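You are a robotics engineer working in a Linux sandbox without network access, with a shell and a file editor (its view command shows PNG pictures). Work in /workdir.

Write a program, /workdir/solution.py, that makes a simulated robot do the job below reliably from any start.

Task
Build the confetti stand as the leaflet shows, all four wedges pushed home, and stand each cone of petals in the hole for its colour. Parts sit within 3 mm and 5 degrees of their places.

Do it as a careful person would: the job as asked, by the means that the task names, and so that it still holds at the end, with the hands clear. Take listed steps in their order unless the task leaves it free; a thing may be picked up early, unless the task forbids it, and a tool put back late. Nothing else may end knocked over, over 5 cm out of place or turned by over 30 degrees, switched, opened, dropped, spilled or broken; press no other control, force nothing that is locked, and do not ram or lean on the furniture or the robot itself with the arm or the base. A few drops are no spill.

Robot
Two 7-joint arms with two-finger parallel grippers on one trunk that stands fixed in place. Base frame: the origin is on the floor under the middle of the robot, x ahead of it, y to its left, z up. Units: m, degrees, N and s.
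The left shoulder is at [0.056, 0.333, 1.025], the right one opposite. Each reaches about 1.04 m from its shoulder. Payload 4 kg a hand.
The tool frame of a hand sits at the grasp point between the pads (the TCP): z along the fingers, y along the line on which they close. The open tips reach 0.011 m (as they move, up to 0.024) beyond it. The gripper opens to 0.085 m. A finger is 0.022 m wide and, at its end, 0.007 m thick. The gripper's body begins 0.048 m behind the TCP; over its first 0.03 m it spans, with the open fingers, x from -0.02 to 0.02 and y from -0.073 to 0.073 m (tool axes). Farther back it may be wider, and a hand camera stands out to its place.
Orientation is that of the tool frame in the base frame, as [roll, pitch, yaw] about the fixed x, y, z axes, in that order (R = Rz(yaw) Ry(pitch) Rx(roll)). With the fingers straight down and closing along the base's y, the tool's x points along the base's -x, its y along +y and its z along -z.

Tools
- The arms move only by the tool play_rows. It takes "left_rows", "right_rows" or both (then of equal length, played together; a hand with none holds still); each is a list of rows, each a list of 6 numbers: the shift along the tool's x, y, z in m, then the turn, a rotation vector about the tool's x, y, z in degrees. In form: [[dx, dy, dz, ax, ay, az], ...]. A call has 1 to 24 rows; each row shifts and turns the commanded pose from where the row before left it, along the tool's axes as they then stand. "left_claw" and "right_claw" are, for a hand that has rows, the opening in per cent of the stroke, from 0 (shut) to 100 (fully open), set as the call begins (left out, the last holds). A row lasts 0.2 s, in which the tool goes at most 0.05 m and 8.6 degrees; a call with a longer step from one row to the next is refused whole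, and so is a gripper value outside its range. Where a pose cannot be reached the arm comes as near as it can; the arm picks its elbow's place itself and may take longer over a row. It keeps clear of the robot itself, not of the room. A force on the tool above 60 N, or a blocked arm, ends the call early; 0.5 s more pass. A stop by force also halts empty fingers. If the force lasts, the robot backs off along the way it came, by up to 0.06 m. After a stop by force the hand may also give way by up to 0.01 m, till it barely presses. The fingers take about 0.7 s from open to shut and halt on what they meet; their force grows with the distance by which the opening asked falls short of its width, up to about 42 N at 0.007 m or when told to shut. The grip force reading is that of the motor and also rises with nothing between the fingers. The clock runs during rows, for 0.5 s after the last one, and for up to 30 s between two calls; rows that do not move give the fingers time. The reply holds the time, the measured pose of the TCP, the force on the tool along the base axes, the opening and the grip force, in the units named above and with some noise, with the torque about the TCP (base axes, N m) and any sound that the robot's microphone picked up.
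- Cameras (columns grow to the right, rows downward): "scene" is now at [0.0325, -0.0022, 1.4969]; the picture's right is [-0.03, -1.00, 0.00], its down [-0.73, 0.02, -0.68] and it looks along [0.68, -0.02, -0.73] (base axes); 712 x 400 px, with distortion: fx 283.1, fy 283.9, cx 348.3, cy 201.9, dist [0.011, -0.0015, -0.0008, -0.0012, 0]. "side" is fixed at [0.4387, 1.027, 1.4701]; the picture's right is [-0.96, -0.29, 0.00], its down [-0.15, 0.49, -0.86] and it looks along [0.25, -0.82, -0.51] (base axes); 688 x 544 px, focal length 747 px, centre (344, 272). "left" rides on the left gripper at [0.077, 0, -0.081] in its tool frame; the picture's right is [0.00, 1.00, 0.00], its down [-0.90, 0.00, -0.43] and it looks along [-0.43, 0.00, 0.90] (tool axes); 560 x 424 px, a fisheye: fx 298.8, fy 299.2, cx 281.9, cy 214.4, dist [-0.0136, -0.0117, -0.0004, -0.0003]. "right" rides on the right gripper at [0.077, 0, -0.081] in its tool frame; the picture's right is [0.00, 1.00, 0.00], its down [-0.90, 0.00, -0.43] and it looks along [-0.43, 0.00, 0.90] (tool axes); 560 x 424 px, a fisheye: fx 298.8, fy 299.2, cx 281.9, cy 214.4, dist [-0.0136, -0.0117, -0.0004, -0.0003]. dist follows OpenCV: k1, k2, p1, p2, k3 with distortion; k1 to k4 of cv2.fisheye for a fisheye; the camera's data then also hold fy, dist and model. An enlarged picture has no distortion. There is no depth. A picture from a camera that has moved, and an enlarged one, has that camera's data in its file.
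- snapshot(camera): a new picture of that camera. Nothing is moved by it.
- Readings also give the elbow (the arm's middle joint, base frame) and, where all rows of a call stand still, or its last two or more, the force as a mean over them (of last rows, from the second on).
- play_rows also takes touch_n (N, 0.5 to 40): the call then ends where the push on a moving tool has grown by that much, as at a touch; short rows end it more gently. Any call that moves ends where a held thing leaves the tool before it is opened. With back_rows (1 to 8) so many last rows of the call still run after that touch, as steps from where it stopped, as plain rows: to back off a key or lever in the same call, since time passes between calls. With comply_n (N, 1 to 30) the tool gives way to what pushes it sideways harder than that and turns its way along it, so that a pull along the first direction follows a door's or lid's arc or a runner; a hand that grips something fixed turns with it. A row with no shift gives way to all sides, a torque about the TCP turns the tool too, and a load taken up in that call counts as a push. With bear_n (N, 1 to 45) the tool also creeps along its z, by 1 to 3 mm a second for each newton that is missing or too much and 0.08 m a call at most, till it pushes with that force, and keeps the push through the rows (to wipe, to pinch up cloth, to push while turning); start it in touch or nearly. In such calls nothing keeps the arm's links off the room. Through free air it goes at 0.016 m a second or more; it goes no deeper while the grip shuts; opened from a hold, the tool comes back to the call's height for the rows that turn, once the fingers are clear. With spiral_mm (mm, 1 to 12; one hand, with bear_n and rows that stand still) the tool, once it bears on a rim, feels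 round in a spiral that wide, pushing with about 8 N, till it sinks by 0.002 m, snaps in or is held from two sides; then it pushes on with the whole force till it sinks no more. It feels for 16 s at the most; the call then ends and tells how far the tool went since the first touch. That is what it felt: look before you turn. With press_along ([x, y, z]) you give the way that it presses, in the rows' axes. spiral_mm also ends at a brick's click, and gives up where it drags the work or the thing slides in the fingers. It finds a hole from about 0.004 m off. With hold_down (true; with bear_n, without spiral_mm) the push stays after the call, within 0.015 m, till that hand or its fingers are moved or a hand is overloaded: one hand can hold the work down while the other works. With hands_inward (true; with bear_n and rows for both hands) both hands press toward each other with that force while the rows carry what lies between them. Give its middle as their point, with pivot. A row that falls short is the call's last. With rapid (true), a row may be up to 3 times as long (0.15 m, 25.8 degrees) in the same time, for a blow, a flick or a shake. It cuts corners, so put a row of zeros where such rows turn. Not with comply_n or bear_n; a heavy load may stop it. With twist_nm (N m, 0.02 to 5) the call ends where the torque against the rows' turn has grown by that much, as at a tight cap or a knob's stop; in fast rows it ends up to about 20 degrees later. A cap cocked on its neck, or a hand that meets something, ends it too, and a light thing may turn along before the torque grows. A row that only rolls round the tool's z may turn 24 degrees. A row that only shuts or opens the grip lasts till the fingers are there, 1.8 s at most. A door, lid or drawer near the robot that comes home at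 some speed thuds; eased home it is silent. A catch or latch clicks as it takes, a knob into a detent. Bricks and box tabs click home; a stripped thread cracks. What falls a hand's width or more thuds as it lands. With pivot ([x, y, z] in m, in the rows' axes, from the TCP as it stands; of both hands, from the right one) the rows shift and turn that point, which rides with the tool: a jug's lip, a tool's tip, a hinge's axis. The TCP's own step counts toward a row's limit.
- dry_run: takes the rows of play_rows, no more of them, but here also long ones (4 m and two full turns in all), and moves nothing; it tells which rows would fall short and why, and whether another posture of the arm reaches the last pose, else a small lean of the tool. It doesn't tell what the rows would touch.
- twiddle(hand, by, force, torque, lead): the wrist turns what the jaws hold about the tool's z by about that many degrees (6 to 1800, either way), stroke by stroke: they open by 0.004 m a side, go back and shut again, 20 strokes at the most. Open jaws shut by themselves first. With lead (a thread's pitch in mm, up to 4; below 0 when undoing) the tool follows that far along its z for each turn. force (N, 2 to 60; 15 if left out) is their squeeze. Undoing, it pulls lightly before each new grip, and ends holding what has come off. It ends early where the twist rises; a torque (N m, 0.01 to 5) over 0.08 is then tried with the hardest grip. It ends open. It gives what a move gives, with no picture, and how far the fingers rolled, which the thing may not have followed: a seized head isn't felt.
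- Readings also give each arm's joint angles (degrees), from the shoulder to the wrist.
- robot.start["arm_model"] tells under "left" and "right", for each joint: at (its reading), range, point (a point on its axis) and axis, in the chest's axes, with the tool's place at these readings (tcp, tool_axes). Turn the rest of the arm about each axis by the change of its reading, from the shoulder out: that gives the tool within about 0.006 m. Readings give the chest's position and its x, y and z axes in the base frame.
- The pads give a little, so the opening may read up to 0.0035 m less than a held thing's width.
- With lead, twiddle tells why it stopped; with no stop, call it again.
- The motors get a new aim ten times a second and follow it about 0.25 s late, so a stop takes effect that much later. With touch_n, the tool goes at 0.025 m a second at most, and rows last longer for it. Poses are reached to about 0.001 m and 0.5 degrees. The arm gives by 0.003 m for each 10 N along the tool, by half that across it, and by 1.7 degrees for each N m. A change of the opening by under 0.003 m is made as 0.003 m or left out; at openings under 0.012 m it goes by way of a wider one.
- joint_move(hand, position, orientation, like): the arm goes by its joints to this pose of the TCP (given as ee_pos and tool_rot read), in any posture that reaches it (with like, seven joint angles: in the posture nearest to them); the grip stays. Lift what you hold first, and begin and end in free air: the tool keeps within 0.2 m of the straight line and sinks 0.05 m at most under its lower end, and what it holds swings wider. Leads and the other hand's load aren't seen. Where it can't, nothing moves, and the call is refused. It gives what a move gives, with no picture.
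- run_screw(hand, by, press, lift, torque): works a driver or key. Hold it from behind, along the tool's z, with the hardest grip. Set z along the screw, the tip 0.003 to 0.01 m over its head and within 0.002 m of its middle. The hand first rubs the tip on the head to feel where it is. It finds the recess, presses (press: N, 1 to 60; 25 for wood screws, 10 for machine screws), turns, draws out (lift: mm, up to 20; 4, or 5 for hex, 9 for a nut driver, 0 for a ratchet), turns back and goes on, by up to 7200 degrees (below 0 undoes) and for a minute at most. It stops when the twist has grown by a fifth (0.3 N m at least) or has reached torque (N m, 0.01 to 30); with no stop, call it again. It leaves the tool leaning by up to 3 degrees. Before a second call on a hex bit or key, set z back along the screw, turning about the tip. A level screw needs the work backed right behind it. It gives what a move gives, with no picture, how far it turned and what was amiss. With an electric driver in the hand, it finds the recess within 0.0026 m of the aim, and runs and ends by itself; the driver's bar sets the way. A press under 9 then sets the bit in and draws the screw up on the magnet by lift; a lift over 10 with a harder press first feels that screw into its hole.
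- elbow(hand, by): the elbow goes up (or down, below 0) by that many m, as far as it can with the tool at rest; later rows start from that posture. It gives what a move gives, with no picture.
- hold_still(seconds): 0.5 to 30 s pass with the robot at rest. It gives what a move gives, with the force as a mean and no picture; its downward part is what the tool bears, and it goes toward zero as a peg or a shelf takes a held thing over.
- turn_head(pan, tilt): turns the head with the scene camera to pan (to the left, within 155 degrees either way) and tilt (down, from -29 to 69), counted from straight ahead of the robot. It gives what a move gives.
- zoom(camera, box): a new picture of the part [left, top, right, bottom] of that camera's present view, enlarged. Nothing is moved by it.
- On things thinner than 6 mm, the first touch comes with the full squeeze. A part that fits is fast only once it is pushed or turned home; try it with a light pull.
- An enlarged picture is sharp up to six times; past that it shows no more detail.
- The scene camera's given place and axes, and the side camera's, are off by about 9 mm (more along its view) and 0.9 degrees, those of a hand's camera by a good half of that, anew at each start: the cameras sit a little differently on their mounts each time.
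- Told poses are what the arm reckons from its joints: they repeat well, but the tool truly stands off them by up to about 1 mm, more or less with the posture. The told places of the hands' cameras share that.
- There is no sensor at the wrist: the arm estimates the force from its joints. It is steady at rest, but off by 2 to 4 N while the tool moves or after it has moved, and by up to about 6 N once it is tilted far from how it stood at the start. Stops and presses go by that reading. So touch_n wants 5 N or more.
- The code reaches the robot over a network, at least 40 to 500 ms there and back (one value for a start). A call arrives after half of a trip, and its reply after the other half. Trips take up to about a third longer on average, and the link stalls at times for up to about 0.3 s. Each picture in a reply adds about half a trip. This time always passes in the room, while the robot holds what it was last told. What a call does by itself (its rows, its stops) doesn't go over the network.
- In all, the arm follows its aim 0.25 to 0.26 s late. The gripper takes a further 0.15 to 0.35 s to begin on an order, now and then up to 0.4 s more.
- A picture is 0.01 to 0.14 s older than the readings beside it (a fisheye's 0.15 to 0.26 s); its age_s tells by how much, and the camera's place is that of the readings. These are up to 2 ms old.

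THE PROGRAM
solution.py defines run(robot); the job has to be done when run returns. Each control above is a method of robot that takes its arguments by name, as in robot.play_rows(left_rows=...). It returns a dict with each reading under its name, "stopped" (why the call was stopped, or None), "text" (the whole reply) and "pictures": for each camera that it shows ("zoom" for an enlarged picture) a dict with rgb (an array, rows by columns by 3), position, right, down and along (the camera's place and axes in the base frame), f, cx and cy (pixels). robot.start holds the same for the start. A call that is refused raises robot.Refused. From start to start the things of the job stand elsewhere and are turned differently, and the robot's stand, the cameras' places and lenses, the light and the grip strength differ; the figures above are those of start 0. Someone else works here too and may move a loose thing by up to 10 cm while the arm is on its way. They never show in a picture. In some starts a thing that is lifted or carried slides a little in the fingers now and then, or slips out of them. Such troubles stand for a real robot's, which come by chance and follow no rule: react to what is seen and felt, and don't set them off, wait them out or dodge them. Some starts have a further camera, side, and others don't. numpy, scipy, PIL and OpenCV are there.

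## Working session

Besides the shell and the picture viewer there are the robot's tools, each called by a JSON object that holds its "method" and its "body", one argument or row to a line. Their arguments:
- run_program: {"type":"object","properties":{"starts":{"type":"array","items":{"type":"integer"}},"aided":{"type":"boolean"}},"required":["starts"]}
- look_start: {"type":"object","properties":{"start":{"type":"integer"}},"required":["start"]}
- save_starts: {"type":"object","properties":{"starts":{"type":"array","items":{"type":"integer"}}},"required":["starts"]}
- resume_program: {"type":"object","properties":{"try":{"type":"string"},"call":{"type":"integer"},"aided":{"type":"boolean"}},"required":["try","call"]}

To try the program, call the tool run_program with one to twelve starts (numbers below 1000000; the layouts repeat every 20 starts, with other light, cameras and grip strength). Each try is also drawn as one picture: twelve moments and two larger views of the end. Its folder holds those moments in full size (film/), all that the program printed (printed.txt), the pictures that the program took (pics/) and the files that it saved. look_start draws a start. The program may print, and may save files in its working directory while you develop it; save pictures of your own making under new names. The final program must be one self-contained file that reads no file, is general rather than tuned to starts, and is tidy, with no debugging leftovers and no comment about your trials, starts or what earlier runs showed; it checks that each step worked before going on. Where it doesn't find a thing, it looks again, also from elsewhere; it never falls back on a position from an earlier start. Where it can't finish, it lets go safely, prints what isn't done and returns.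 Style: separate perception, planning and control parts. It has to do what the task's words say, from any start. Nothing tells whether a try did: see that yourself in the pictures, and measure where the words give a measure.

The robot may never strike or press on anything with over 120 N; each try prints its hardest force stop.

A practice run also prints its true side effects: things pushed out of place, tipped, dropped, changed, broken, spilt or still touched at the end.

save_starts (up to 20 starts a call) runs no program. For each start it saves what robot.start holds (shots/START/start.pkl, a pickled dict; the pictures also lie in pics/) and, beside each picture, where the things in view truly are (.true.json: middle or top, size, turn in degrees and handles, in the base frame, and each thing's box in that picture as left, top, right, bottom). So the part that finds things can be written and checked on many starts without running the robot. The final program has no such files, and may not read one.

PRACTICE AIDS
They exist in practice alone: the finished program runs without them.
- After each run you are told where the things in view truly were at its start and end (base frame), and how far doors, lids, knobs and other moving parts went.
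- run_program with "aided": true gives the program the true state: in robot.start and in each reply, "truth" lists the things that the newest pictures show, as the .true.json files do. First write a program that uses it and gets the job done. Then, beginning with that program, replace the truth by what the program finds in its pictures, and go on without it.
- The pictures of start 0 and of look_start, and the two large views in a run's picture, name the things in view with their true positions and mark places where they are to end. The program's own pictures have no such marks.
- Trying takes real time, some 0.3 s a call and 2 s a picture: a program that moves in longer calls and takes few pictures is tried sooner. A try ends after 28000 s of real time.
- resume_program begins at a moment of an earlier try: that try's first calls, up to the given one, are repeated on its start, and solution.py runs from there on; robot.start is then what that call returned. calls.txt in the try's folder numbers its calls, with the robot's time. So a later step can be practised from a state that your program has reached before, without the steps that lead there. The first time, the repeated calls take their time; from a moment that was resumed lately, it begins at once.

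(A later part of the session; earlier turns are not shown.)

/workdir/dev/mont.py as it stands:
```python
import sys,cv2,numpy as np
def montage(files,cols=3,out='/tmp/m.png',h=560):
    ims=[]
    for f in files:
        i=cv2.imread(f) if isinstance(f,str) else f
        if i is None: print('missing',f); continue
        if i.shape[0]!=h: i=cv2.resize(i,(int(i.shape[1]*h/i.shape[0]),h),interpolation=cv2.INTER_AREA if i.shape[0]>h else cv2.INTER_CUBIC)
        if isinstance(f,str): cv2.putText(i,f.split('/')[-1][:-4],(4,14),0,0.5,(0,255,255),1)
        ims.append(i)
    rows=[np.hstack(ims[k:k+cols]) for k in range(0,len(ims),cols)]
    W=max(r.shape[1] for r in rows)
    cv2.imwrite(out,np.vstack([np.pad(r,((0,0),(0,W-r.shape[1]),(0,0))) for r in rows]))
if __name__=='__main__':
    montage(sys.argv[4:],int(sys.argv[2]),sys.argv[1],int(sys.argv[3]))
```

View /tmp/a.png

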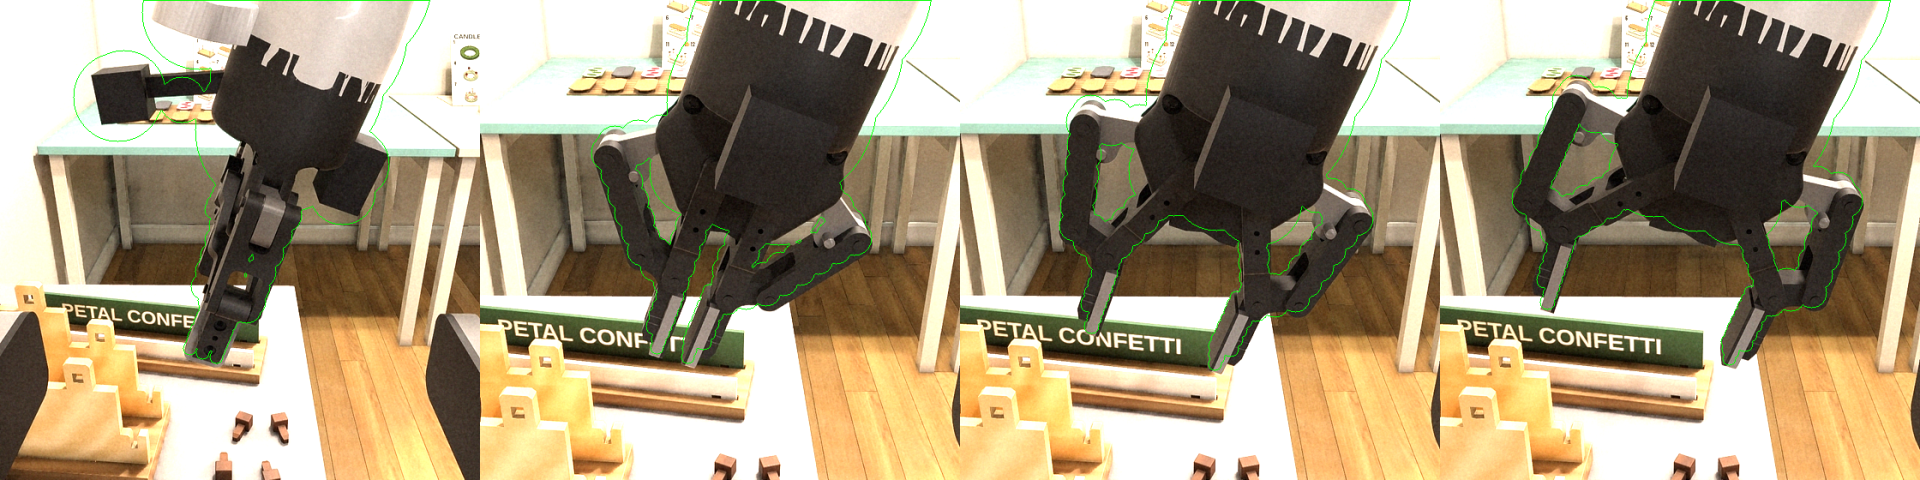

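View /workdir/start0/pics/000_scene.png

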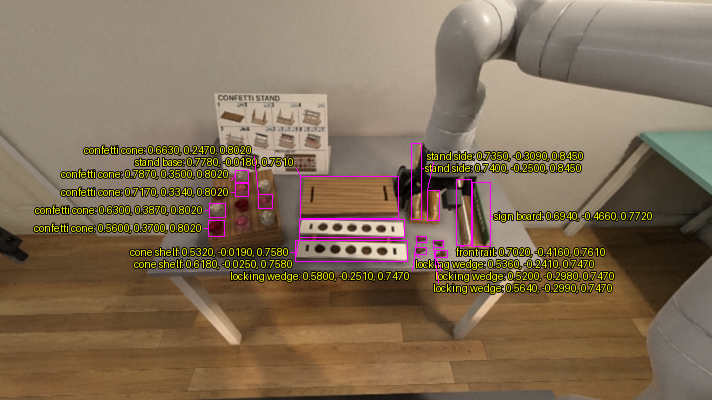

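```bash
cd /workdir; cat dev/tools.py; cat dev/kin.py; cat dev/explib.py; cat dev/mk.sh; ls runs/007_start0 runs/007_start0/pics; nproc; free -g
```

```text
"""offline helpers"""
import pickle,glob,json,sys
exec(open('/workdir/dev/p0_head.py').read()); exec(open('/workdir/dev/p1_solids.py').read())
from mont import montage
np.set_printoptions(suppress=True,precision=3,linewidth=170)
class V:
    def __init__(s,f,C=None):
        p=pickle.load(open(f,'rb')); s.p=p; s.rgb=p['rgb']; s.img=cv2.GaussianBlur(p['rgb'].astype(np.float32),(0,0),0.7)
        s.told=pose(Rotation.from_matrix(np.array([p['right'],p['down'],p['along']]).T).as_matrix(),p['position'])
        s.f=p['f']; s.c=np.array([p['cx'],p['cy']])-0.5; s.C=np.eye(4) if C is None else C
    @property
    def T(s): return s.told@s.C
    def tool(s,h):
        st=s.p['state']; return pose(Rotation.from_euler('xyz',st[h+'_tool_rot'],degrees=True).as_matrix(),st[h+'_ee_pos'])
    def proj(s,P,T=None,k=1):
        c=apply(inverse(s.T if T is None else T),P); return c[...,:2]/c[...,2:]*s.f*k+s.c
    def rays(s,uv): return np.c_[(np.atleast_2d(uv)-s.c)/s.f,np.ones(len(np.atleast_2d(uv)))]@s.T[:3,:3].T
    def onplane(s,uv,T,axis,val):
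        I=inverse(T); o=apply(I,s.T[:3,3]); d=s.rays(uv)@I[:3,:3].T
        return o+d*((val-o[axis])/d[:,axis])[:,None]
    def ortho(s,T,axes,lo,hi,val,res):
        a,b=['xyz'.index(k) for k in axes]; c=3-a-b
        U,W=np.meshgrid(np.arange(lo[0],hi[0],res),np.arange(hi[1],lo[1],-res))
        P=np.zeros(U.shape+(3,)); P[...,a]=U;P[...,b]=W;P[...,c]=val
        uv=s.proj(apply(T,P*MM)).astype(np.float32)
        return cv2.remap(s.rgb,uv[...,0],uv[...,1],cv2.INTER_CUBIC)[:,:,::-1].copy()
def grid(im,lo,hi,res,step,lab=2):
    o=im.copy()
    for k,u in enumerate(np.arange(np.ceil(lo[0]/step)*step,hi[0],step)):
        x=int(round((u-lo[0])/res)); cv2.line(o,(x,0),(x,im.shape[0]),(255,255,0),1)
    for k,w in enumerate(np.arange(np.ceil(lo[1]/step)*step,hi[1],step)):
        y=int(round((hi[1]-w)/res)); cv2.line(o,(0,y),(im.shape[1],y),(255,255,0),1)
    o=cv2.addWeighted(o,0.25,im,0.75,0)
    for u in np.arange(np.ceil(lo[0]/step/lab)*step*lab,hi[0],step*lab): cv2.putText(o,'%g'%u,(int((u-lo[0])/res)-8,12),0,0.4,(0,255,255),1)
    for w in np.arange(np.ceil(lo[1]/step/lab)*step*lab,hi[1],step*lab): cv2.putText(o,'%g'%w,(2,int((hi[1]-w)/res)+4),0,0.4,(0,255,255),1)
    return o
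def visible(v,sh,T,others=()):
    eye=v.T[:3,3]; P=apply(T,sh.points); d=unit(eye-P)
    a=np.sum(d*(sh.face_a@T[:3,:3].T),1); b=np.sum(d*(sh.face_b@T[:3,:3].T),1)
    uv=v.proj(P); H,W=v.rgb.shape[:2]
    ok=(np.maximum(a,b)>0.05)&(uv>6).all(1)&(uv<[W-7,H-7]).all(1)&((P-eye)@v.T[:3,2]>0.02)
    idx=np.flatnonzero(ok)
    Q=apply(T,sh.points[idx]+unit(sh.face_a+sh.face_b)[idx]*0.0002)
    for s,S in [(sh,T),*others]:
        h=s.hides(S,Q,eye); idx=idx[~h]; Q=Q[~h]
    return idx
def match(v,sh,T,R,others=(),minstr=0.02):
    idx=visible(v,sh,T,others); P=apply(T,sh.points[idx]); uv=v.proj(P)
    t=unit(v.proj(P+sh.tangents[idx]@T[:3,:3].T*1e-4)-uv); n=np.c_[-t[:,1],t[:,0]]
    o=np.arange(-R-2,R+3); al=np.arange(-2,3)
    G=(uv[:,None,None]+o[None,:,None,None]*n[:,None,None]+al[None,None,:,None]*t[:,None,None]).reshape(len(uv),-1,2).astype(np.float32)
    if not len(uv): return idx,uv,n,np.zeros(0)
    pr=cv2.remap(v.img,G[...,0],G[...,1],cv2.INTER_LINEAR,borderMode=cv2.BORDER_REPLICATE).reshape(len(uv),len(o),5,3).mean(2)
    g=np.linalg.norm(pr[:,2:]-pr[:,:-2],axis=2)/(np.linalg.norm(pr.mean(1),axis=1)[:,None]+40)
    c=g[:,1:-1]; pk=(c>=g[:,:-2])&(c>=g[:,2:]); oo=o[2:-2]
    k=np.argmax(pk*c*np.exp(-0.5*(oo/(0.7*R))**2),1); r=np.arange(len(k))
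    a,b,cc=g[r,k],g[r,k+1],g[r,k+2]; off=oo[k]+0.5*(a-cc)/np.minimum(a-2*b+cc,-1e-9)
    ok=pk[r,k]&(b>minstr)
    return idx[ok],(uv+off[:,None]*n)[ok],n[ok],b[ok]
def draw(v,items,scale=1,others=()):
    im=cv2.resize(v.rgb[:,:,::-1],None,fx=scale,fy=scale,interpolation=cv2.INTER_CUBIC)
    for sh,T in items:
        for u in v.proj(apply(T,sh.points[visible(v,sh,T,[o for o in items if o[1] is not T]+list(others))])):
            cv2.circle(im,tuple(np.round(((u+0.5)*scale-0.5)*16).astype(int)),10,(0,255,0),-1,cv2.LINE_AA,4)
    return im
def fit(model,x0,Rs=(12,8,5,3,3),prior=None,verbose=True):
    """model(x) -> list of (view, camera pose, shape, T)"""
    x=np.array(x0,float)
    for R in Rs:
        ms=[]
        items=model(x)
        for v,Tc,sh,T in items:
            v.C=inverse(v.told)@Tc; ms.append(match(v,sh,T,R,[(s,S) for w,_,s,S in items if w is v and S is not T]+getattr(v,'occ',[])))
        def res(x):
            out=[np.sum((v.proj(apply(T,sh.points[i]),Tc)-m)*n,1) for (v,Tc,sh,T),(i,m,n,b) in zip(model(x),ms)]
            if prior: out.append(prior(x))
            return np.concatenate(out)
        s=least_squares(res,x,loss='soft_l1' if R>5 else 'cauchy',f_scale=max(0.4,R/8),max_nfev=8,diff_step=None,x_scale='jac'); x=s.x
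        if verbose: print('R',R,'n',len(s.fun),'mad %.3f'%np.median(np.abs(s.fun)))
    for v,Tc,sh,T in model(x): v.C=inverse(v.told)@Tc
    return x
import numpy as np, cv2
from scipy.spatial.transform import Rotation as Rot
def pose(R=None,p=(0,0,0)):
    T=np.eye(4)
    if R is not None: T[:3,:3]=R
    T[:3,3]=p; return T
def rv(v): return Rot.from_rotvec(v).as_matrix()
def rx(d): return rv([np.radians(d),0,0])
def ry(d): return rv([0,np.radians(d),0])
def rz(d): return rv([0,0,np.radians(d)])
def inv(T): return pose(T[:3,:3].T,-T[:3,:3].T@T[:3,3])
def tool_rot(yaw,tilt,roll=0):
    "fingers point down, leaning by tilt toward the heading yaw; camera on top at roll 0"
    return rz(yaw)@ry(-tilt)@np.diag([1.,-1,-1])@rz(roll)
class Kin:
    def __init__(s,start,hand):
        m=start['arm_model'][hand]; C=np.array(start['chest axes']).T; c=np.array(start['chest position'])
        s.at=np.radians(m['at']); s.lim=np.radians(m['range'])
        s.pt=np.array(m['point'])@C.T+c; s.ax=np.array(m['axis'])@C.T; s.ax/=np.linalg.norm(s.ax,axis=1)[:,None]
        s.T0=pose(Rot.from_matrix(C@np.array(m['tool_axes']).T).as_matrix(),C@m['tcp']+c)
    def fk(s,q):
        T=np.eye(4); P=[];A=[]
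        for i in range(7):
            P.append(T[:3,:3]@s.pt[i]+T[:3,3]); A.append(T[:3,:3]@s.ax[i])
            R=cv2.Rodrigues(s.ax[i]*(q[i]-s.at[i]))[0]; T=T@pose(R,s.pt[i]-R@s.pt[i])
        return T@s.T0,np.array(P),np.array(A)
    def ik(s,T,q,rest=None,it=80):
        q=np.array(q,float)
        for k in range(it):
            F,P,A=s.fk(q)
            e=np.r_[T[:3,3]-F[:3,3],0.3*Rot.from_matrix(T[:3,:3]@F[:3,:3].T).as_rotvec()]
            J=np.vstack([np.cross(A,F[:3,3]-P).T,0.3*A.T])
            Ji=J.T@np.linalg.inv(J@J.T+1e-4*np.eye(6))
            d=Ji@e
            if rest is not None and k<it-15: d+=(np.eye(7)-Ji@J)@(0.2*(rest-q))
            d*=min(1,0.3/np.abs(d).max())
            q=np.clip(q+d,s.lim[:,0],s.lim[:,1])
        return q,np.linalg.norm(e)
import pickle, time
class X:
    """exploration helper"""
    def __init__(s,robot):
        s.r=robot; s.state=dict(robot.start); s.n=0; s.log=[]
        s.cam=dict(robot.start.get('pictures',{}))
    def upd(s,r):
        s.state.update({k:v for k,v in r.items() if k not in('pictures',)}); return r
    def T(s,h): return pose(Rot.from_euler('xyz',s.state[h+'_tool_rot'],degrees=True).as_matrix(),s.state[h+'_ee_pos'])
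    def q(s,h): return s.state[h+'_joint angles']
    def rows(s,A,B,step=0.04,turn=8.0):
        w=Rot.from_matrix(A[:3,:3].T@B[:3,:3]).as_rotvec()
        n=int(max(1,np.ceil(np.linalg.norm(B[:3,3]-A[:3,3])/step),np.ceil(np.degrees(np.linalg.norm(w))/turn)))
        out=[];P=A
        for i in range(1,n+1):
            Q=pose(A[:3,:3]@rv(w*i/n),A[:3,3]+(B[:3,3]-A[:3,3])*i/n); D=inv(P)@Q; P=Q
            out.append([*map(float,D[:3,3]),*map(float,np.degrees(Rot.from_matrix(D[:3,:3]).as_rotvec()))])
        return out
    def play(s,h,rows,claw=None,verbose=True,**kw):
        for i in range(0,len(rows),24):
            a={h+'_rows':rows[i:i+24]}
            if claw is not None: a[h+'_claw']=float(claw)
            r=s.upd(s.r.play_rows(**a,**kw))
            extra=[l for l in r['text'].split('\n') if not l.startswith(('left_','right_','chest','head','time','left joints','right joints'))]
            if verbose: print(f"t={r['time']}",h,r[h+'_ee_pos'],r[h+'_tool_rot'],'q',s.q(h),'F',r[h+'_ft_force'],'gap',r[h+'_finger_gap'],r[h+'_gripper_force'],r['stopped'],extra)
            if r['stopped']: break
        return r
    def move(s,h,B,step=0.04,turn=8.0,still=0,**kw):
        return s.play(h,s.rows(s.T(h),B,step,turn)+[[0.]*6]*still,**kw)
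    def shift(s,h,d,**kw):
        B=s.T(h); B[:3,3]+=d; return s.move(h,B,**kw)
    def roll(s,h,deg):
        n=int(np.ceil(abs(deg)/20)); return s.play(h,[[0,0,0,0,0,deg/n]]*n)
    def grip(s,h,mm): return s.play(h,[[0.]*6],claw=mm/85*100)
    def camera_up(s,h):
        j7=s.q(h)[6]
        sign=-1 if h=='left' else 1
        s.roll(h,sign*j7)
    def keep(s,name,p,r=None):
        d=dict(p); d['state']={k:v for k,v in s.state.items() if k not in('pictures','text','arm_model')}; 
        if r is not None: d['truth']=r.get('truth')
        cv2.imwrite(f'x_{name}.png',p['rgb'][:,:,::-1]); pickle.dump(d,open(f'x_{name}.pkl','wb'))
    def snap(s,cam,name):
        r=s.r.snapshot(camera=cam); p=r['pictures'][cam]; s.cam[cam]=p; s.keep(name,p,r); return p
    def campose(s,cam):
        if cam in('left','right'):
            M=pose(np.array([[0,1,0],[-0.9027,0,-0.4303],[-0.4303,0,0.9027]]).T,[0.0767,0,-0.0812]); return s.T(cam)@M
        p=s.cam[cam]; return pose(np.array([p['right'],p['down'],p['along']]).T,p['position'])
    def zoom(s,cam,name,point,half):
        C=s.campose(cam); c=(inv(C)@np.r_[point,1])[:3]; p=s.cam[cam]; H,W=p['rgb'].shape[:2]
        d=np.linalg.norm(c)
        if cam in('left','right'):
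            rr=np.hypot(c[0],c[1]); th=np.arctan2(rr,c[2]); uv=p['f']*th*c[:2]/rr; hh=p['f']*half/d
        else: uv=p['f']*c[:2]/c[2]; hh=p['f']*half/c[2]
        u,v=uv+[p['cx'],p['cy']]
        box=[max(0,u-hh),max(0,v-hh),min(W,u+hh),min(H,v+hh)]
        try: r=s.r.zoom(camera=cam,box=[float(b) for b in box])
        except s.r.Refused as e: print('zoom refused',name,box,e); return
        p=r['pictures']['zoom']; p['camera']=cam; s.keep(name,p,r); return p
    def aim(s,point,dist,yaw,down):
        "tool pose whose camera looks at point from dist, heading yaw, looking down by 'down' degrees (90 = straight down)"
        R=tool_rot(yaw,90-down+25.5)
        along=R@np.array([-0.4303,0,0.9027]); c=np.array(point)-dist*along
        return pose(R,c-R@np.array([0.0767,0,-0.0812]))
def truth(robot,name): return [t for t in robot.start['truth'] if t['name']==name]
REST=np.radians([0,40,0,70,0,40,0])
def go(x,h,T,rest=None):
    if not hasattr(x,'K'): x.K={k:Kin(pickle.load(open('/workdir/shots/0/start.pkl','rb')),k) for k in('left','right')}
    rest=REST if rest is None else np.radians(rest)
    q,e=x.K[h].ik(T,rest,rest)
    t0=x.state['time']; q0=np.array(x.q(h))
    r=x.upd(x.r.joint_move(hand=h,position=[float(a) for a in T[:3,3]],orientation=[float(a) for a in Rot.from_matrix(T[:3,:3]).as_euler('xyz',degrees=True)],like=[float(a) for a in np.degrees(q)]))
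    print(f"t={r['time']} GO dt={r['time']-t0:.1f} dq={np.abs(np.array(x.q(h))-q0).max():.0f}",h,r[h+'_ee_pos'],r[h+'_tool_rot'],'q',x.q(h),'want',np.degrees(q).round(),'e %.4f'%e,r['stopped'])
def still(x,s=1.0): 
    r=x.upd(x.r.hold_still(seconds=s)); return r
def flat(x,y,z,yaw): return pose(rz(yaw),(x,y,z))
def sh(x=0,y=0,z=0): return pose(None,(x,y,z))
def tr(r,name): return [(t['centre'],t['yaw'],t['tilt']) for t in r['truth'] if t['name']==name]
#!/bin/bash
cd /workdir/dev; cat kin.py explib.py $1 > ../solution.py
runs/007_start0:
calls.txt
film
film.png
pics
printed.txt
solution.py
x_cone1.pkl
x_cone1.png
x_cone_at.pkl
x_cone_at.png
x_cone_g39.pkl
x_cone_g39.png
x_cone_g42.pkl
x_cone_g42.png
x_cone_g45.pkl
x_cone_g45.png
x_cone_up.pkl
x_cone_up.png
x_fix0.pkl
x_fix0.png
x_fix1.pkl
x_fix1.png
x_fix2.pkl
x_fix2.png
x_fix3.pkl
x_fix3.png
x_fix4.pkl
x_fix4.png
x_leaf.pkl
x_leaf.png
x_rail.pkl
x_rail.png
x_rail_end-1.pkl
x_rail_end-1.png
x_rail_end1.pkl
x_rail_end1.png
x_s_carrier.pkl
x_s_carrier.png
x_s_cone_back.pkl
x_s_cone_back.png
x_s_cone_up.pkl
x_s_cone_up.png
x_s_holder.pkl
x_s_holder.png
x_s_leaf.pkl
x_s_leaf.png
x_s_rack.pkl
x_s_rack.png
x_s_tray.pkl
x_s_tray.png
x_scene.pkl
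x_scene.png
x_shelf_in.pkl
x_shelf_in.png
x_shelf_slot.pkl
x_shelf_slot.png
x_shelf_under.pkl
x_shelf_under.png
x_sign.pkl
x_sign.png
x_sign_end-1.pkl
x_sign_end-1.png
x_sign_end1.pkl
x_sign_end1.png
x_tray0.pkl
x_tray0.png
x_tray1.pkl
x_tray1.png
x_tray2.pkl
x_tray2.png
x_wedge_at.pkl
x_wedge_at.png
x_wedge_held.pkl
x_wedge_held.png
x_wedge_in.pkl
x_wedge_in.png
x_wedge_l0.pkl
x_wedge_l0.png
x_wedge_l1.pkl
x_wedge_l1.png
x_wedge_pre.pkl
x_wedge_pre.png

runs/007_start0/pics:
000_left.json
000_left.png
000_right.json
000_right.png
000_scene.json
000_scene.png
000_side.json
000_side.png
010_scene.json
010_scene.png
011_zoom.json
011_zoom.png
012_zoom.json
012_zoom.png
013_zoom.json
013_zoom.png
014_zoom.json
014_zoom.png
015_zoom.json
015_zoom.png
019_zoom.json
019_zoom.png
023_zoom.json
023_zoom.png
024_zoom.json
024_zoom.png
028_zoom.json
028_zoom.png
032_zoom.json
032_zoom.png
039_zoom.json
039_zoom.png
043_zoom.json
043_zoom.png
046_zoom.json
046_zoom.png
050_zoom.json
050_zoom.png
055_zoom.json
055_zoom.png
056_zoom.json
056_zoom.png
061_zoom.json
061_zoom.png
066_zoom.json
066_zoom.png
070_zoom.json
070_zoom.png
074_zoom.json
074_zoom.png
078_zoom.json
078_zoom.png
082_zoom.json
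082_zoom.png
127_zoom.json
127_zoom.png
128_zoom.json
128_zoom.png
129_zoom.json
129_zoom.png
149_zoom.json
149_zoom.png
150_zoom.json
150_zoom.png
151_zoom.json
151_zoom.png
164_zoom.json
164_zoom.png
168_zoom.json
168_zoom.png
170_zoom.json
170_zoom.png
175_zoom.json
175_zoom.png
176_zoom.json
176_zoom.png
179_zoom.json
179_zoom.png
192_zoom.json
192_zoom.png
197_zoom.json
197_zoom.png
198_zoom.json
198_zoom.png
2
               total        used        free      shared  buff/cache   available
Mem:               3           0           3           0           0           3
Swap:              0           0           0
```

```bash
cd /workdir/runs/007_start0; python3 ../../dev/mont.py /tmp/m1.png 3 400 x_scene.png x_s_leaf.png x_s_tray.png x_s_rack.png x_s_holder.png x_s_carrier.png; python3 ../../dev/mont.py /tmp/m2.png 4 450 x_leaf.png x_wedge_l0.png x_wedge_l1.png x_wedge_pre.png x_wedge_at.png x_wedge_held.png x_wedge_in.png x_tray0.png; cat /workdir/dev/e4.py | head -120
```

```text
def go2(x,h,T):
    try: go(x,h,T); return True
    except x.r.Refused as e: print('REFUSED',e); return False
def err(x,h,B):
    D=inv(B)@x.T(h); return (B[:3,:3]@D[:3,3]*1000).round(1),np.degrees(B[:3,:3]@Rot.from_matrix(D[:3,:3]).as_rotvec()).round(2)
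def run(robot):
    x=X(robot)
    for h in('left','right'):
        B=x.T(h); B[2,3]=1.08; x.move(h,B); x.camera_up(h)
    go2(x,'left',pose(tool_rot(0,20),[0.4,0.6,1.1])); go2(x,'right',pose(tool_rot(0,20),[0.4,-0.6,1.1]))
    x.upd(robot.turn_head(pan=0,tilt=43)); x.snap('scene','scene')
    for n,p,hh in(('tray',[0.68,0.35,0.8],0.2),('rack',[0.74,-0.28,0.82],0.16),('holder',[0.7,-0.44,0.76],0.2),('carrier',[0.575,-0.02,0.76],0.2),('leaf',[0.98,0.3,0.85],0.25)): x.zoom('scene','s_'+n,p,hh)
    for i,(yaw,down) in enumerate([(0,80),(-40,50),(-80,55)]):
        go2(x,'left',x.aim([0.68,0.35,0.82],0.36,yaw,down)); still(x,1.5); x.zoom('left',f'tray{i}',[0.68,0.35,0.81],0.2)
        if i==1: x.zoom('left','cone1',[0.63,0.387,0.84],0.05)
    go2(x,'left',x.aim([0.98,0.3,0.85],0.42,0,35)); still(x,1.5); x.zoom('left','leaf',[0.98,0.3,0.85],0.28)
    # cone grip
    c=np.array([0.56,0.37,0.857]); R=tool_rot(-20,35); B=pose(R,c)@sh(z=-0.008)
    x.grip('left',56); go2(x,'left',sh(z=0.12)@B); x.move('left',B,step=0.015); still(x); x.move('left',B)
    x.zoom('left','cone_at',c,0.05)
    for g in (45,42,39): 
        x.grip('left',g); still(x,0.5); x.zoom('left',f'cone_g{g}',c,0.05)
    x.shift('left',[0,0,0.03],step=0.005); x.shift('left',[0,0,0.12],step=0.015); still(x)
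    x.zoom('left','cone_up',c+[0,0,0.12],0.08); x.zoom('scene','s_cone_up',c+[0,0,0.11],0.08); print(tr(x.state,'confetti cone'))
    x.move('left',sh(z=0.002)@B,step=0.01); x.grip('left',56); x.shift('left',[0,0,0.15],step=0.03)
    x.zoom('scene','s_cone_back',c,0.08)
    go2(x,'left',pose(tool_rot(0,20),[0.55,0.35,1.1]))
    for i,(p,d,yaw,down,hh) in enumerate([([0.7,-0.44,0.76],0.36,0,80,0.2),([0.7,-0.44,0.76],0.33,20,50,0.2),([0.74,-0.28,0.78],0.36,0,65,0.15),([0.575,-0.02,0.76],0.3,60,50,0.2),([0.575,-0.02,0.76],0.32,0,75,0.2)]):
        go2(x,'right',x.aim(p,d,yaw,down)); still(x,1.5); x.zoom('right',f'fix{i}',p,hh)
    # settling
    B=pose(tool_rot(0,25),[0.65,-0.3,1.05]); go2(x,'right',B)
    for d in ([0,0.1,0],[0.05,0,-0.05],[0,-0.05,0.03]):
        B=sh(*d)@B; x.move('right',B,verbose=False); print('arrived',*err(x,'right',B))
        for k in range(3): still(x,0.5); print('  still',*err(x,'right',B))
        for k in range(4): x.move('right',B,verbose=False); print('  corr',*err(x,'right',B))
    go2(x,'left',x.aim([0.6,-0.15,1.04],0.3,-90,25)); still(x,1.5)
    H=flat(0.6,-0.15,1.02,0)
    for name,S,top in(('rail',flat(0.702,-0.416,0.746,-9),0.030),('sign',flat(0.694,-0.466,0.746,-9),0.052)):
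        G=pose(tool_rot(0,25),[-0.01,0,0.042 if name=='rail' else 0.05])
        x.grip('right',25)
        x.move('right',sh(z=0.27)@S@G); x.move('right',sh(z=0.08)@S@G); still(x)
        x.move('right',S@G,step=0.01); x.grip('right',0)
        x.shift('right',[0,0,0.03],step=0.005); x.shift('right',[0,0,0.24],step=0.025)
        x.move('right',H@G,step=0.025); still(x)
        x.zoom('left',name,(H@[0,0,0.02,1])[:3],0.17)
        for s in(-1,1): x.zoom('left',name+f'_end{s}',(H@[s*0.135,0,0.02,1])[:3],0.035)
        x.move('right',sh(z=0.27)@S@G,step=0.025); x.move('right',sh(z=0.02)@S@G,step=0.025); still(x); x.move('right',sh(z=0.0)@S@G,step=0.002,touch_n=6)
        x.grip('right',25); x.shift('right',[0,0,0.27])
    # wedge, by the leaning corner grip
    W=flat(0.58,-0.251,0.74,92); G=pose(rz(-90)@tool_rot(0,35),[0.009,0,0.009])@sh(z=-0.0235)
    print((W@G).round(3))
    x.grip('right',24); x.move('right',sh(z=0.2)@W@G); x.move('right',sh(z=0.02)@W@G); still(x); x.zoom('right','wedge_pre',W[:3,3],0.035)
    x.move('right',W@G,step=0.005); still(x); x.move('right',W@G); x.zoom('right','wedge_at',W[:3,3],0.035); x.grip('right',0); x.zoom('right','wedge_in',W[:3,3],0.035)
    x.shift('right',[0,0,0.28],step=0.025); H=flat(0.6,-0.10,1.04,92); x.move('right',H@G); still(x)
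    x.zoom('right','wedge_held',H[:3,3],0.035); x.zoom('left','wedge_l0',H[:3,3],0.03)
    H=flat(0.6,-0.10,1.04,150); x.move('right',H@G); still(x); x.zoom('left','wedge_l1',H[:3,3],0.03)
    x.move('right',sh(z=0.25)@W@G); x.move('right',sh(z=0.0005)@W@G,step=0.02); x.grip('right',24); x.shift('right',[0,0,0.25])
    # shelf
    S=flat(0.532,-0.019,0.763,-4); G=pose(tool_rot(90,10),[0,-0.075,0.006])
    go2(x,'left',x.aim([0.55,0.1,1.05],0.3,-60,30))
    x.grip('right',70); x.move('right',sh(y=-0.1,z=0.12)@S@G); x.move('right',sh(z=0.03)@S@G); x.move('right',S@G,step=0.01); x.grip('right',0); x.zoom('right','shelf_in',S[:3,3],0.15)
    x.shift('right',[0,0,0.03],step=0.005); x.shift('right',[0.02,-0.1,0.1]); 
    H=flat(0.58,-0.10,1.04,0)@pose(rx(70)); x.move('right',H@G); still(x)
    x.zoom('left','shelf_under',(H@[0,0.1,0,1])[:3],0.1); x.zoom('left','shelf_slot',(H@[0,0.135,0,1])[:3],0.035)
```

View /tmp/m1.png

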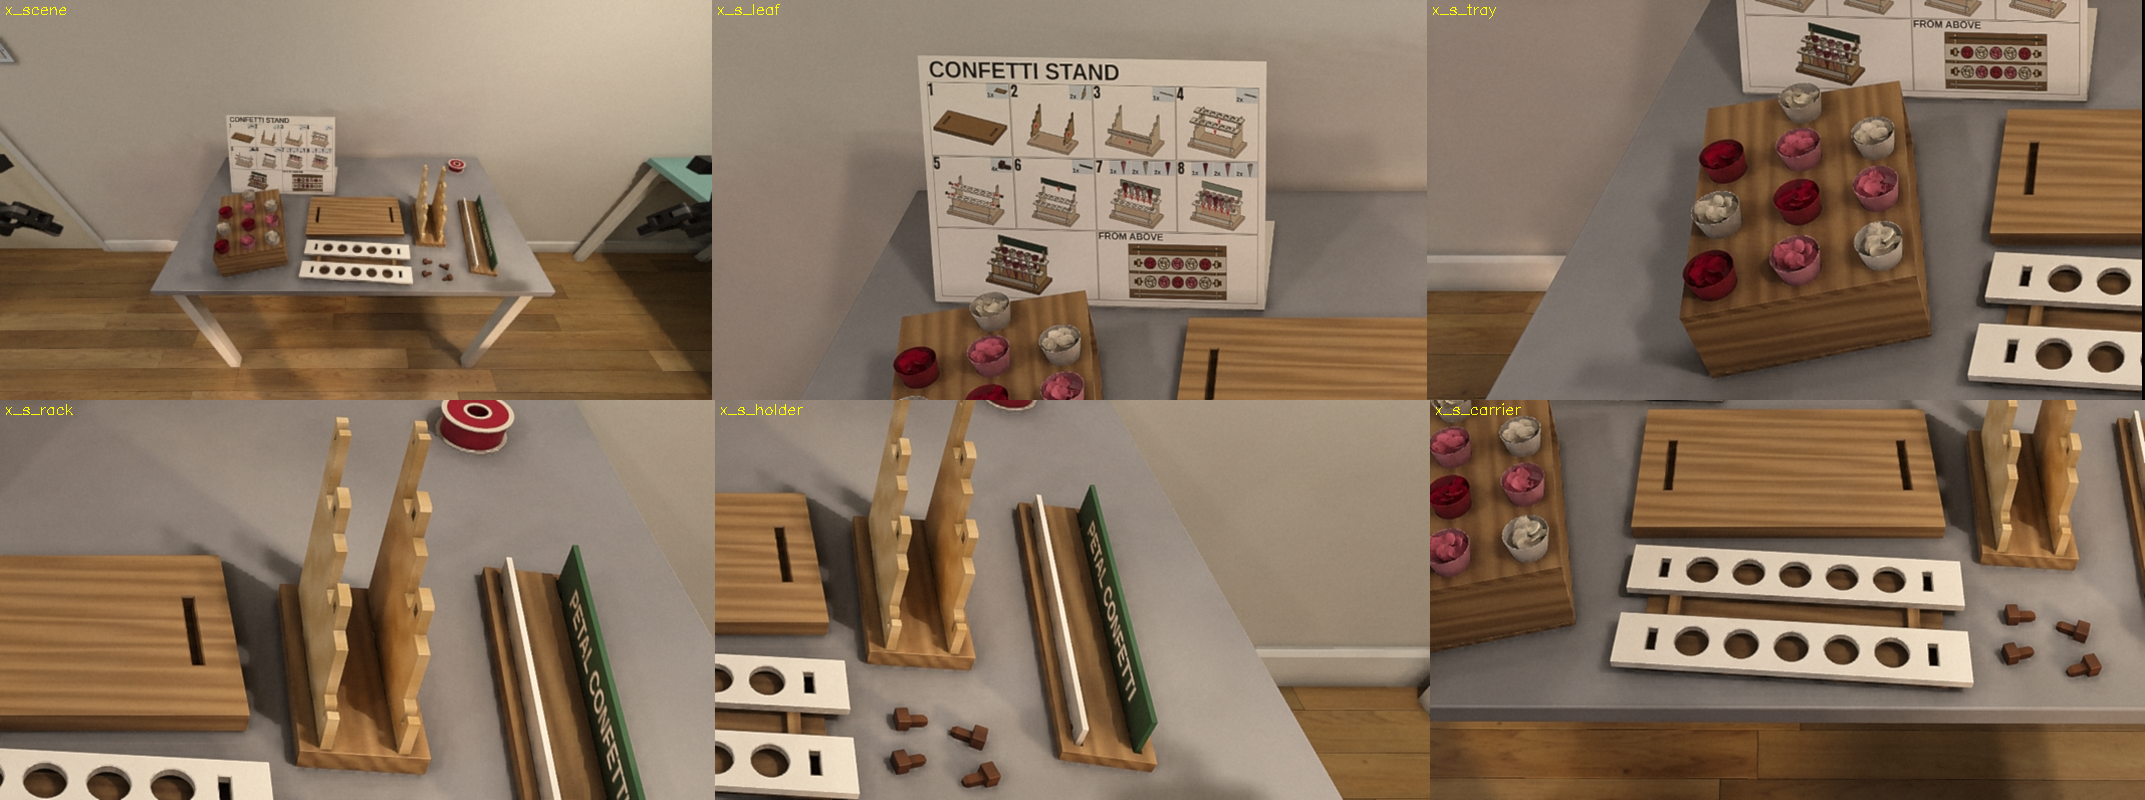

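View /tmp/m2.png

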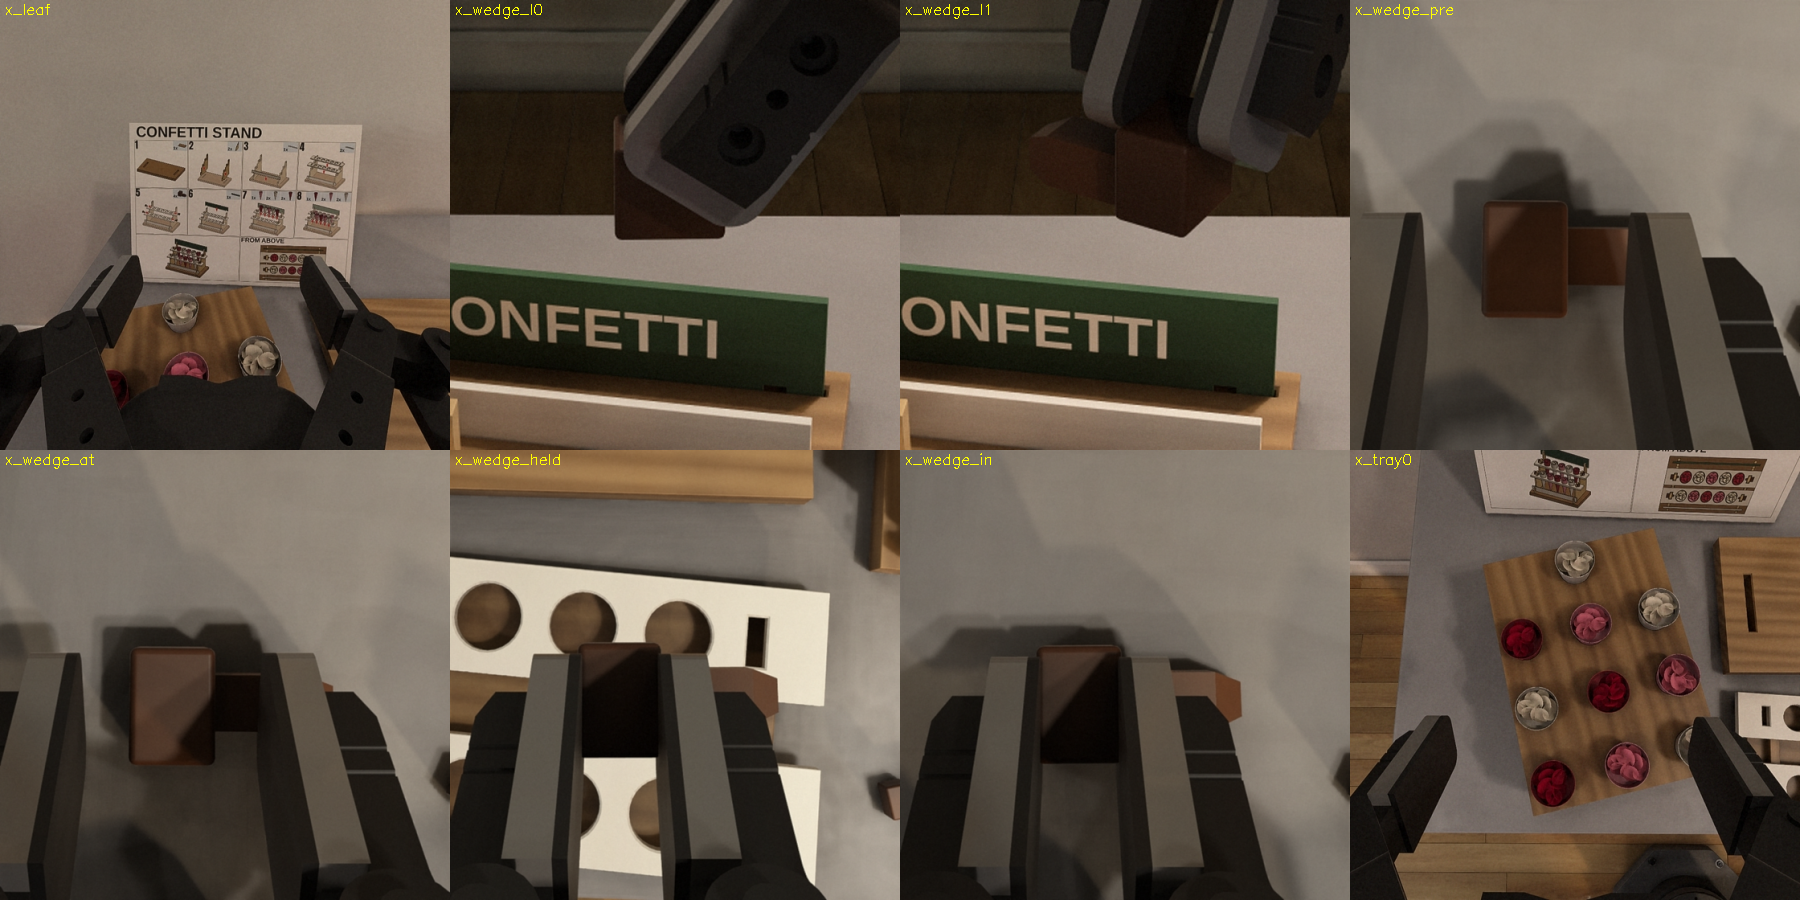

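```bash
cd /workdir/dev; python3 - <<'E'
import pickle,numpy as np
np.set_printoptions(suppress=True,precision=4,linewidth=170)
for f in ['x_scene','x_s_rack','x_s_tray','x_leaf','x_wedge_at','x_wedge_held','x_wedge_l0']:
    p=pickle.load(open(f'../runs/007_start0/{f}.pkl','rb')); print(f,p['rgb'].shape,{k:v for k,v in p.items() if k not in('rgb','state','truth')})
s=pickle.load(open('../shots/0/start.pkl','rb')); print(s.keys()); print({k:v for k,v in s['pictures']['left'].items() if k!='rgb'}); print(s['arm_model']['left']); print(s['arm_model']['right']['range'])
print(p['truth'][:3])
E
head -30 ../runs/007_start0/calls.txt; tail -5 ../runs/007_start0/calls.txt; cat m7.py | head -60
```

```text
x_scene (400, 712, 3) {'position': array([ 0.0362, -0.    ,  1.5029]), 'right': array([-0.0002, -1.    ,  0.    ]), 'down': array([-0.6826,  0.0001, -0.7308]), 'along': array([ 0.7308, -0.0001, -0.6826]), 'f': 283.1, 'cx': 348.3, 'cy': 201.9, 'fy': 283.9, 'dist': array([ 0.011 , -0.0015, -0.0008, -0.0012,  0.    ]), 'model': 'radial', 'age_s': 0.022}
x_s_rack (398, 712, 3) {'position': array([ 0.0362, -0.    ,  1.5029]), 'right': array([-0.0002, -1.    ,  0.    ]), 'down': array([-0.6826,  0.0001, -0.7308]), 'along': array([ 0.7308, -0.0001, -0.6826]), 'f': 1222.7, 'cx': 7.0, 'cy': 175.4, 'age_s': 0.044, 'camera': 'scene'}
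x_s_tray (398, 712, 3) {'position': array([ 0.0362, -0.    ,  1.5029]), 'right': array([-0.0002, -1.    ,  0.    ]), 'down': array([-0.6826,  0.0001, -0.7308]), 'along': array([ 0.7308, -0.0001, -0.6826]), 'f': 947.7, 'cx': 703.6, 'cy': 125.0, 'age_s': 0.028, 'camera': 'scene'}
x_leaf (560, 560, 3) {'position': array([0.6362, 0.2995, 1.0903]), 'right': array([ 0.0033, -1.    , -0.0027]), 'down': array([-0.5753,  0.0003, -0.818 ]), 'along': array([ 0.818 ,  0.0042, -0.5753]), 'f': 274.0, 'cx': 277.8, 'cy': 280.5, 'age_s': 0.226, 'camera': 'left'}
x_wedge_at (560, 560, 3) {'position': array([ 0.583 , -0.243 ,  0.8815]), 'right': array([ 0.0332, -0.9995, -0.0021]), 'down': array([-0.9858, -0.0325, -0.1648]), 'along': array([ 0.1647,  0.0076, -0.9863]), 'f': 1020.7, 'cx': 204.5, 'cy': 62.7, 'age_s': 0.24, 'camera': 'right'}
x_wedge_held (560, 560, 3) {'position': array([ 0.6026, -0.0917,  1.1789]), 'right': array([ 0.0317, -0.9995, -0.0011]), 'down': array([-0.986 , -0.0311, -0.164 ]), 'along': array([ 0.1639,  0.0062, -0.9865]), 'f': 1001.2, 'cx': 202.9, 'cy': 69.8, 'age_s': 0.251, 'camera': 'right'}
x_wedge_l0 (560, 560, 3) {'position': array([0.6004, 0.1216, 1.1662]), 'right': array([-1.    ,  0.0009,  0.0001]), 'down': array([ 0.0002,  0.4254, -0.905 ]), 'along': array([-0.001 , -0.905 , -0.4254]), 'f': 2089.0, 'cx': 280.7, 'cy': 108.5, 'age_s': 0.209, 'camera': 'left'}
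dict_keys(['stopped', 'text', 'time', 'left_ee_pos', 'left_tool_rot', 'left_ft_force', 'left_wrist_torque', 'left_finger_gap', 'left_gripper_force', 'left_joint angles', 'left_elbow', 'right_ee_pos', 'right_tool_rot', 'right_ft_force', 'right_wrist_torque', 'right_finger_gap', 'right_gripper_force', 'right_joint angles', 'right_elbow', 'chest position', 'chest axes', 'head pan, tilt', 'pictures', 'arm_model'])
{'position': array([0.2898, 0.6899, 1.0887]), 'right': array([0.001 , 1.    , 0.0003]), 'down': array([ 0.9033, -0.0011,  0.429 ]), 'along': array([ 0.429 , -0.0001, -0.9033]), 'f': 298.8, 'cx': 281.9, 'cy': 214.4, 'fy': 299.2, 'dist': array([-0.0136, -0.0117, -0.0004, -0.0003]), 'model': 'fisheye', 'age_s': 0.208}
{'at': [-54.15, 24.41, -6.6, 82.61, 2.88, 73.18, -132.67], 'range': [[-175.0, 175.0], [-126.0, 126.0], [-175.0, 175.0], [2.0, 145.0], [-175.0, 175.0], [-117.0, 117.0], [-175.0, 175.0]], 'point': [[0.06, 0.33, -0.1284], [0.0556, 0.3331, 0.0], [0.1014, 0.4074, 0.1916], [0.157, 0.4736, 0.3835], [0.297, 0.6159, 0.3233], [0.3659, 0.6903, 0.2926], [0.3659, 0.6902, 0.1251]], 'axis': [[0.0, 0.0, -1.0], [-0.8106, 0.5856, 0.0], [0.242, 0.335, 0.9106], [-0.7439, 0.6666, -0.0475], [0.6489, 0.7034, -0.2901], [-0.7349, 0.6781, 0.0006], [-0.0009, -0.0002, -1.0]], 'slides': [False, False, False, False, False, False, False], 'tcp': [0.3657, 0.6902, -0.0169], 'tool_axes': [[-1.0, 0.0004, 0.0009], [0.0004, 1.0, -0.0002], [-0.0009, -0.0002, -1.0]]}
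[[-175.0, 175.0], [-126.0, 126.0], [-175.0, 175.0], [2.0, 145.0], [-175.0, 175.0], [-117.0, 117.0], [-175.0, 175.0]]
[{'name': 'stand base', 'centre': [0.778, -0.018, 0.751], 'size': [0.34, 0.19, 0.022], 'yaw': -90.0, 'tilt': 0, 'foot_top_z': [0.74, 0.762]}, {'name': 'stand side', 'centre': [0.74, -0.25, 0.845], 'size': [0.009, 0.18, 0.199], 'yaw': -94.0, 'tilt': 0, 'foot_top_z': [0.746, 0.945]}, {'name': 'stand side', 'centre': [0.735, -0.309, 0.845], 'size': [0.009, 0.18, 0.199], 'yaw': -94.0, 'tilt': 0, 'foot_top_z': [0.746, 0.945]}]
1 1.0 s play_rows
2 3.6 s play_rows
3 4.4 s play_rows
4 7.0 s play_rows
5 11.7 s joint_move
6 17.1 s joint_move
7 18.2 s turn_head
8 18.3 s snapshot
9 18.5 s zoom
10 18.6 s zoom
11 18.8 s zoom
12 18.9 s zoom
13 19.1 s zoom
14 22.4 s joint_move
15 24.5 s hold_still
16 24.6 s zoom
17 29.6 s joint_move
18 31.7 s hold_still
19 31.8 s zoom
20 32.0 s zoom
21 38.1 s joint_move
22 40.2 s hold_still
23 40.3 s zoom
24 50.0 s joint_move
25 52.1 s hold_still
26 52.1 s zoom
27 53.6 s play_rows
28 58.9 s joint_move
29 61.0 s play_rows
30 62.6 s hold_still
163 280.0 s play_rows
164 282.4 s play_rows
165 284.0 s hold_still
166 284.1 s zoom
167 284.2 s zoom
from tools import *
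from m3 import PShape
D='/workdir/runs/007_start0/x_'
cal=pickle.load(open('cal004.pkl','rb'))
def o(v,T,axes,lo,hi,val,res,step): return grid(v.ortho(T,axes,lo,hi,val,res),lo,hi,res,step)
# tray
vs=[V(D+f'tray{i}.pkl',cal['l']) for i in range(3)]
spots=[(i,j) for i in range(3) for j in range(3)]+[(3,1)]
cnt=[];cnt2=[]
def model(x):
    T=flat(0.6815+x[0]*MM,0.3252+x[1]*MM,0.74,13.5+x[2]); p=72+x[3]
    hx,hy,top=135+x[4],99+x[5],93+x[6]
    sh=PShape([Plate(rectangle(x[9],0,hx,hy),(top-6,top))],cnt,2)
    rims=PShape([Plate(circle((i-1.5)*p,(1-j)*p,21+x[7],24),(116.99+x[8],117+x[8])) for i,j in spots],cnt2,3)
    k=rims.face_b[:,2]>0.5
    for a in('points','tangents','face_a','face_b'): setattr(rims,a,getattr(rims,a)[k])
    rims.solids=rims.solids[:1]
    return [(v,v.told@cal['l'],s,T) for v in vs for s in(sh,rims)]
x=fit(model,np.zeros(10),Rs=(14,10,7,5,3,3),verbose=False); print('tray',x)
it=model(x); ims=[draw(v,[(s,T) for w,_,s,T in it if w is v]) for v in vs]
G=pose(pointing(0,25),[-0.01,0,0.042])
for name,h,g in(('rail',30,0.042),('sign',52,0.05)):
    vs2=[V(D+name+n+'.pkl',cal['l']) for n in('','_end-1','_end1')]; T0=vs2[0].tool('right')@inverse(pose(pointing(0,25),[-0.01,0,g])); cnt3=[]
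    def m2(x):
        w,d,cx,cz,p=np.array([5,10,2,3,135])+(x[6:] if len(x)>6 else 0)
        n=lambda c:[(c-w-cx,0),(c-w,cz),(c-w,d),(c+w,d),(c+w,cz),(c+w+cx,0)]
        sh=PShape([Plate([(-155,0),*n(-p),*n(p),(155,0),(155,h),(-155,h)],(-2.5,2.5),'xzy')],cnt3,0.7)
        return [(v,v.told@cal['l'],sh,T0@nudge(x[:6]*MM)) for v in vs2]
    x=fit(m2,np.zeros(6),Rs=(20,14,8,5),verbose=False); x=fit(m2,np.r_[x,np.zeros(5)],Rs=(6,4,3),verbose=False,prior=lambda x:x[6:]*0.3); print(name,x)
    ims.append(draw(vs2[1],[m2(x)[1][2:]]))
v=V(D+'shelf_slot.pkl',cal['l']); v2=V(D+'shelf_under.pkl',cal['l']); T0=v.tool('right')@inverse(pose(pointing(90,10),[0,-0.075,0.006]))
SH=Shape([Plate(rectangle(0,0,28,170),(-9,0),holes=[circle(0,48*k,16.5) for k in range(-2,3)])],1)
x=fit(lambda x:[(w,w.told@cal['l'],SH,T0@nudge(x*MM)) for w in(v,v2)],np.zeros(6),Rs=(30,20,14,8,5,3),verbose=False); print(x)
ims.append(o(v,T0@nudge(x*MM),'xy',(-20,115),(20,155),-9,40/560,2.5))
montage(ims,3,'/tmp/a.png',520)
```

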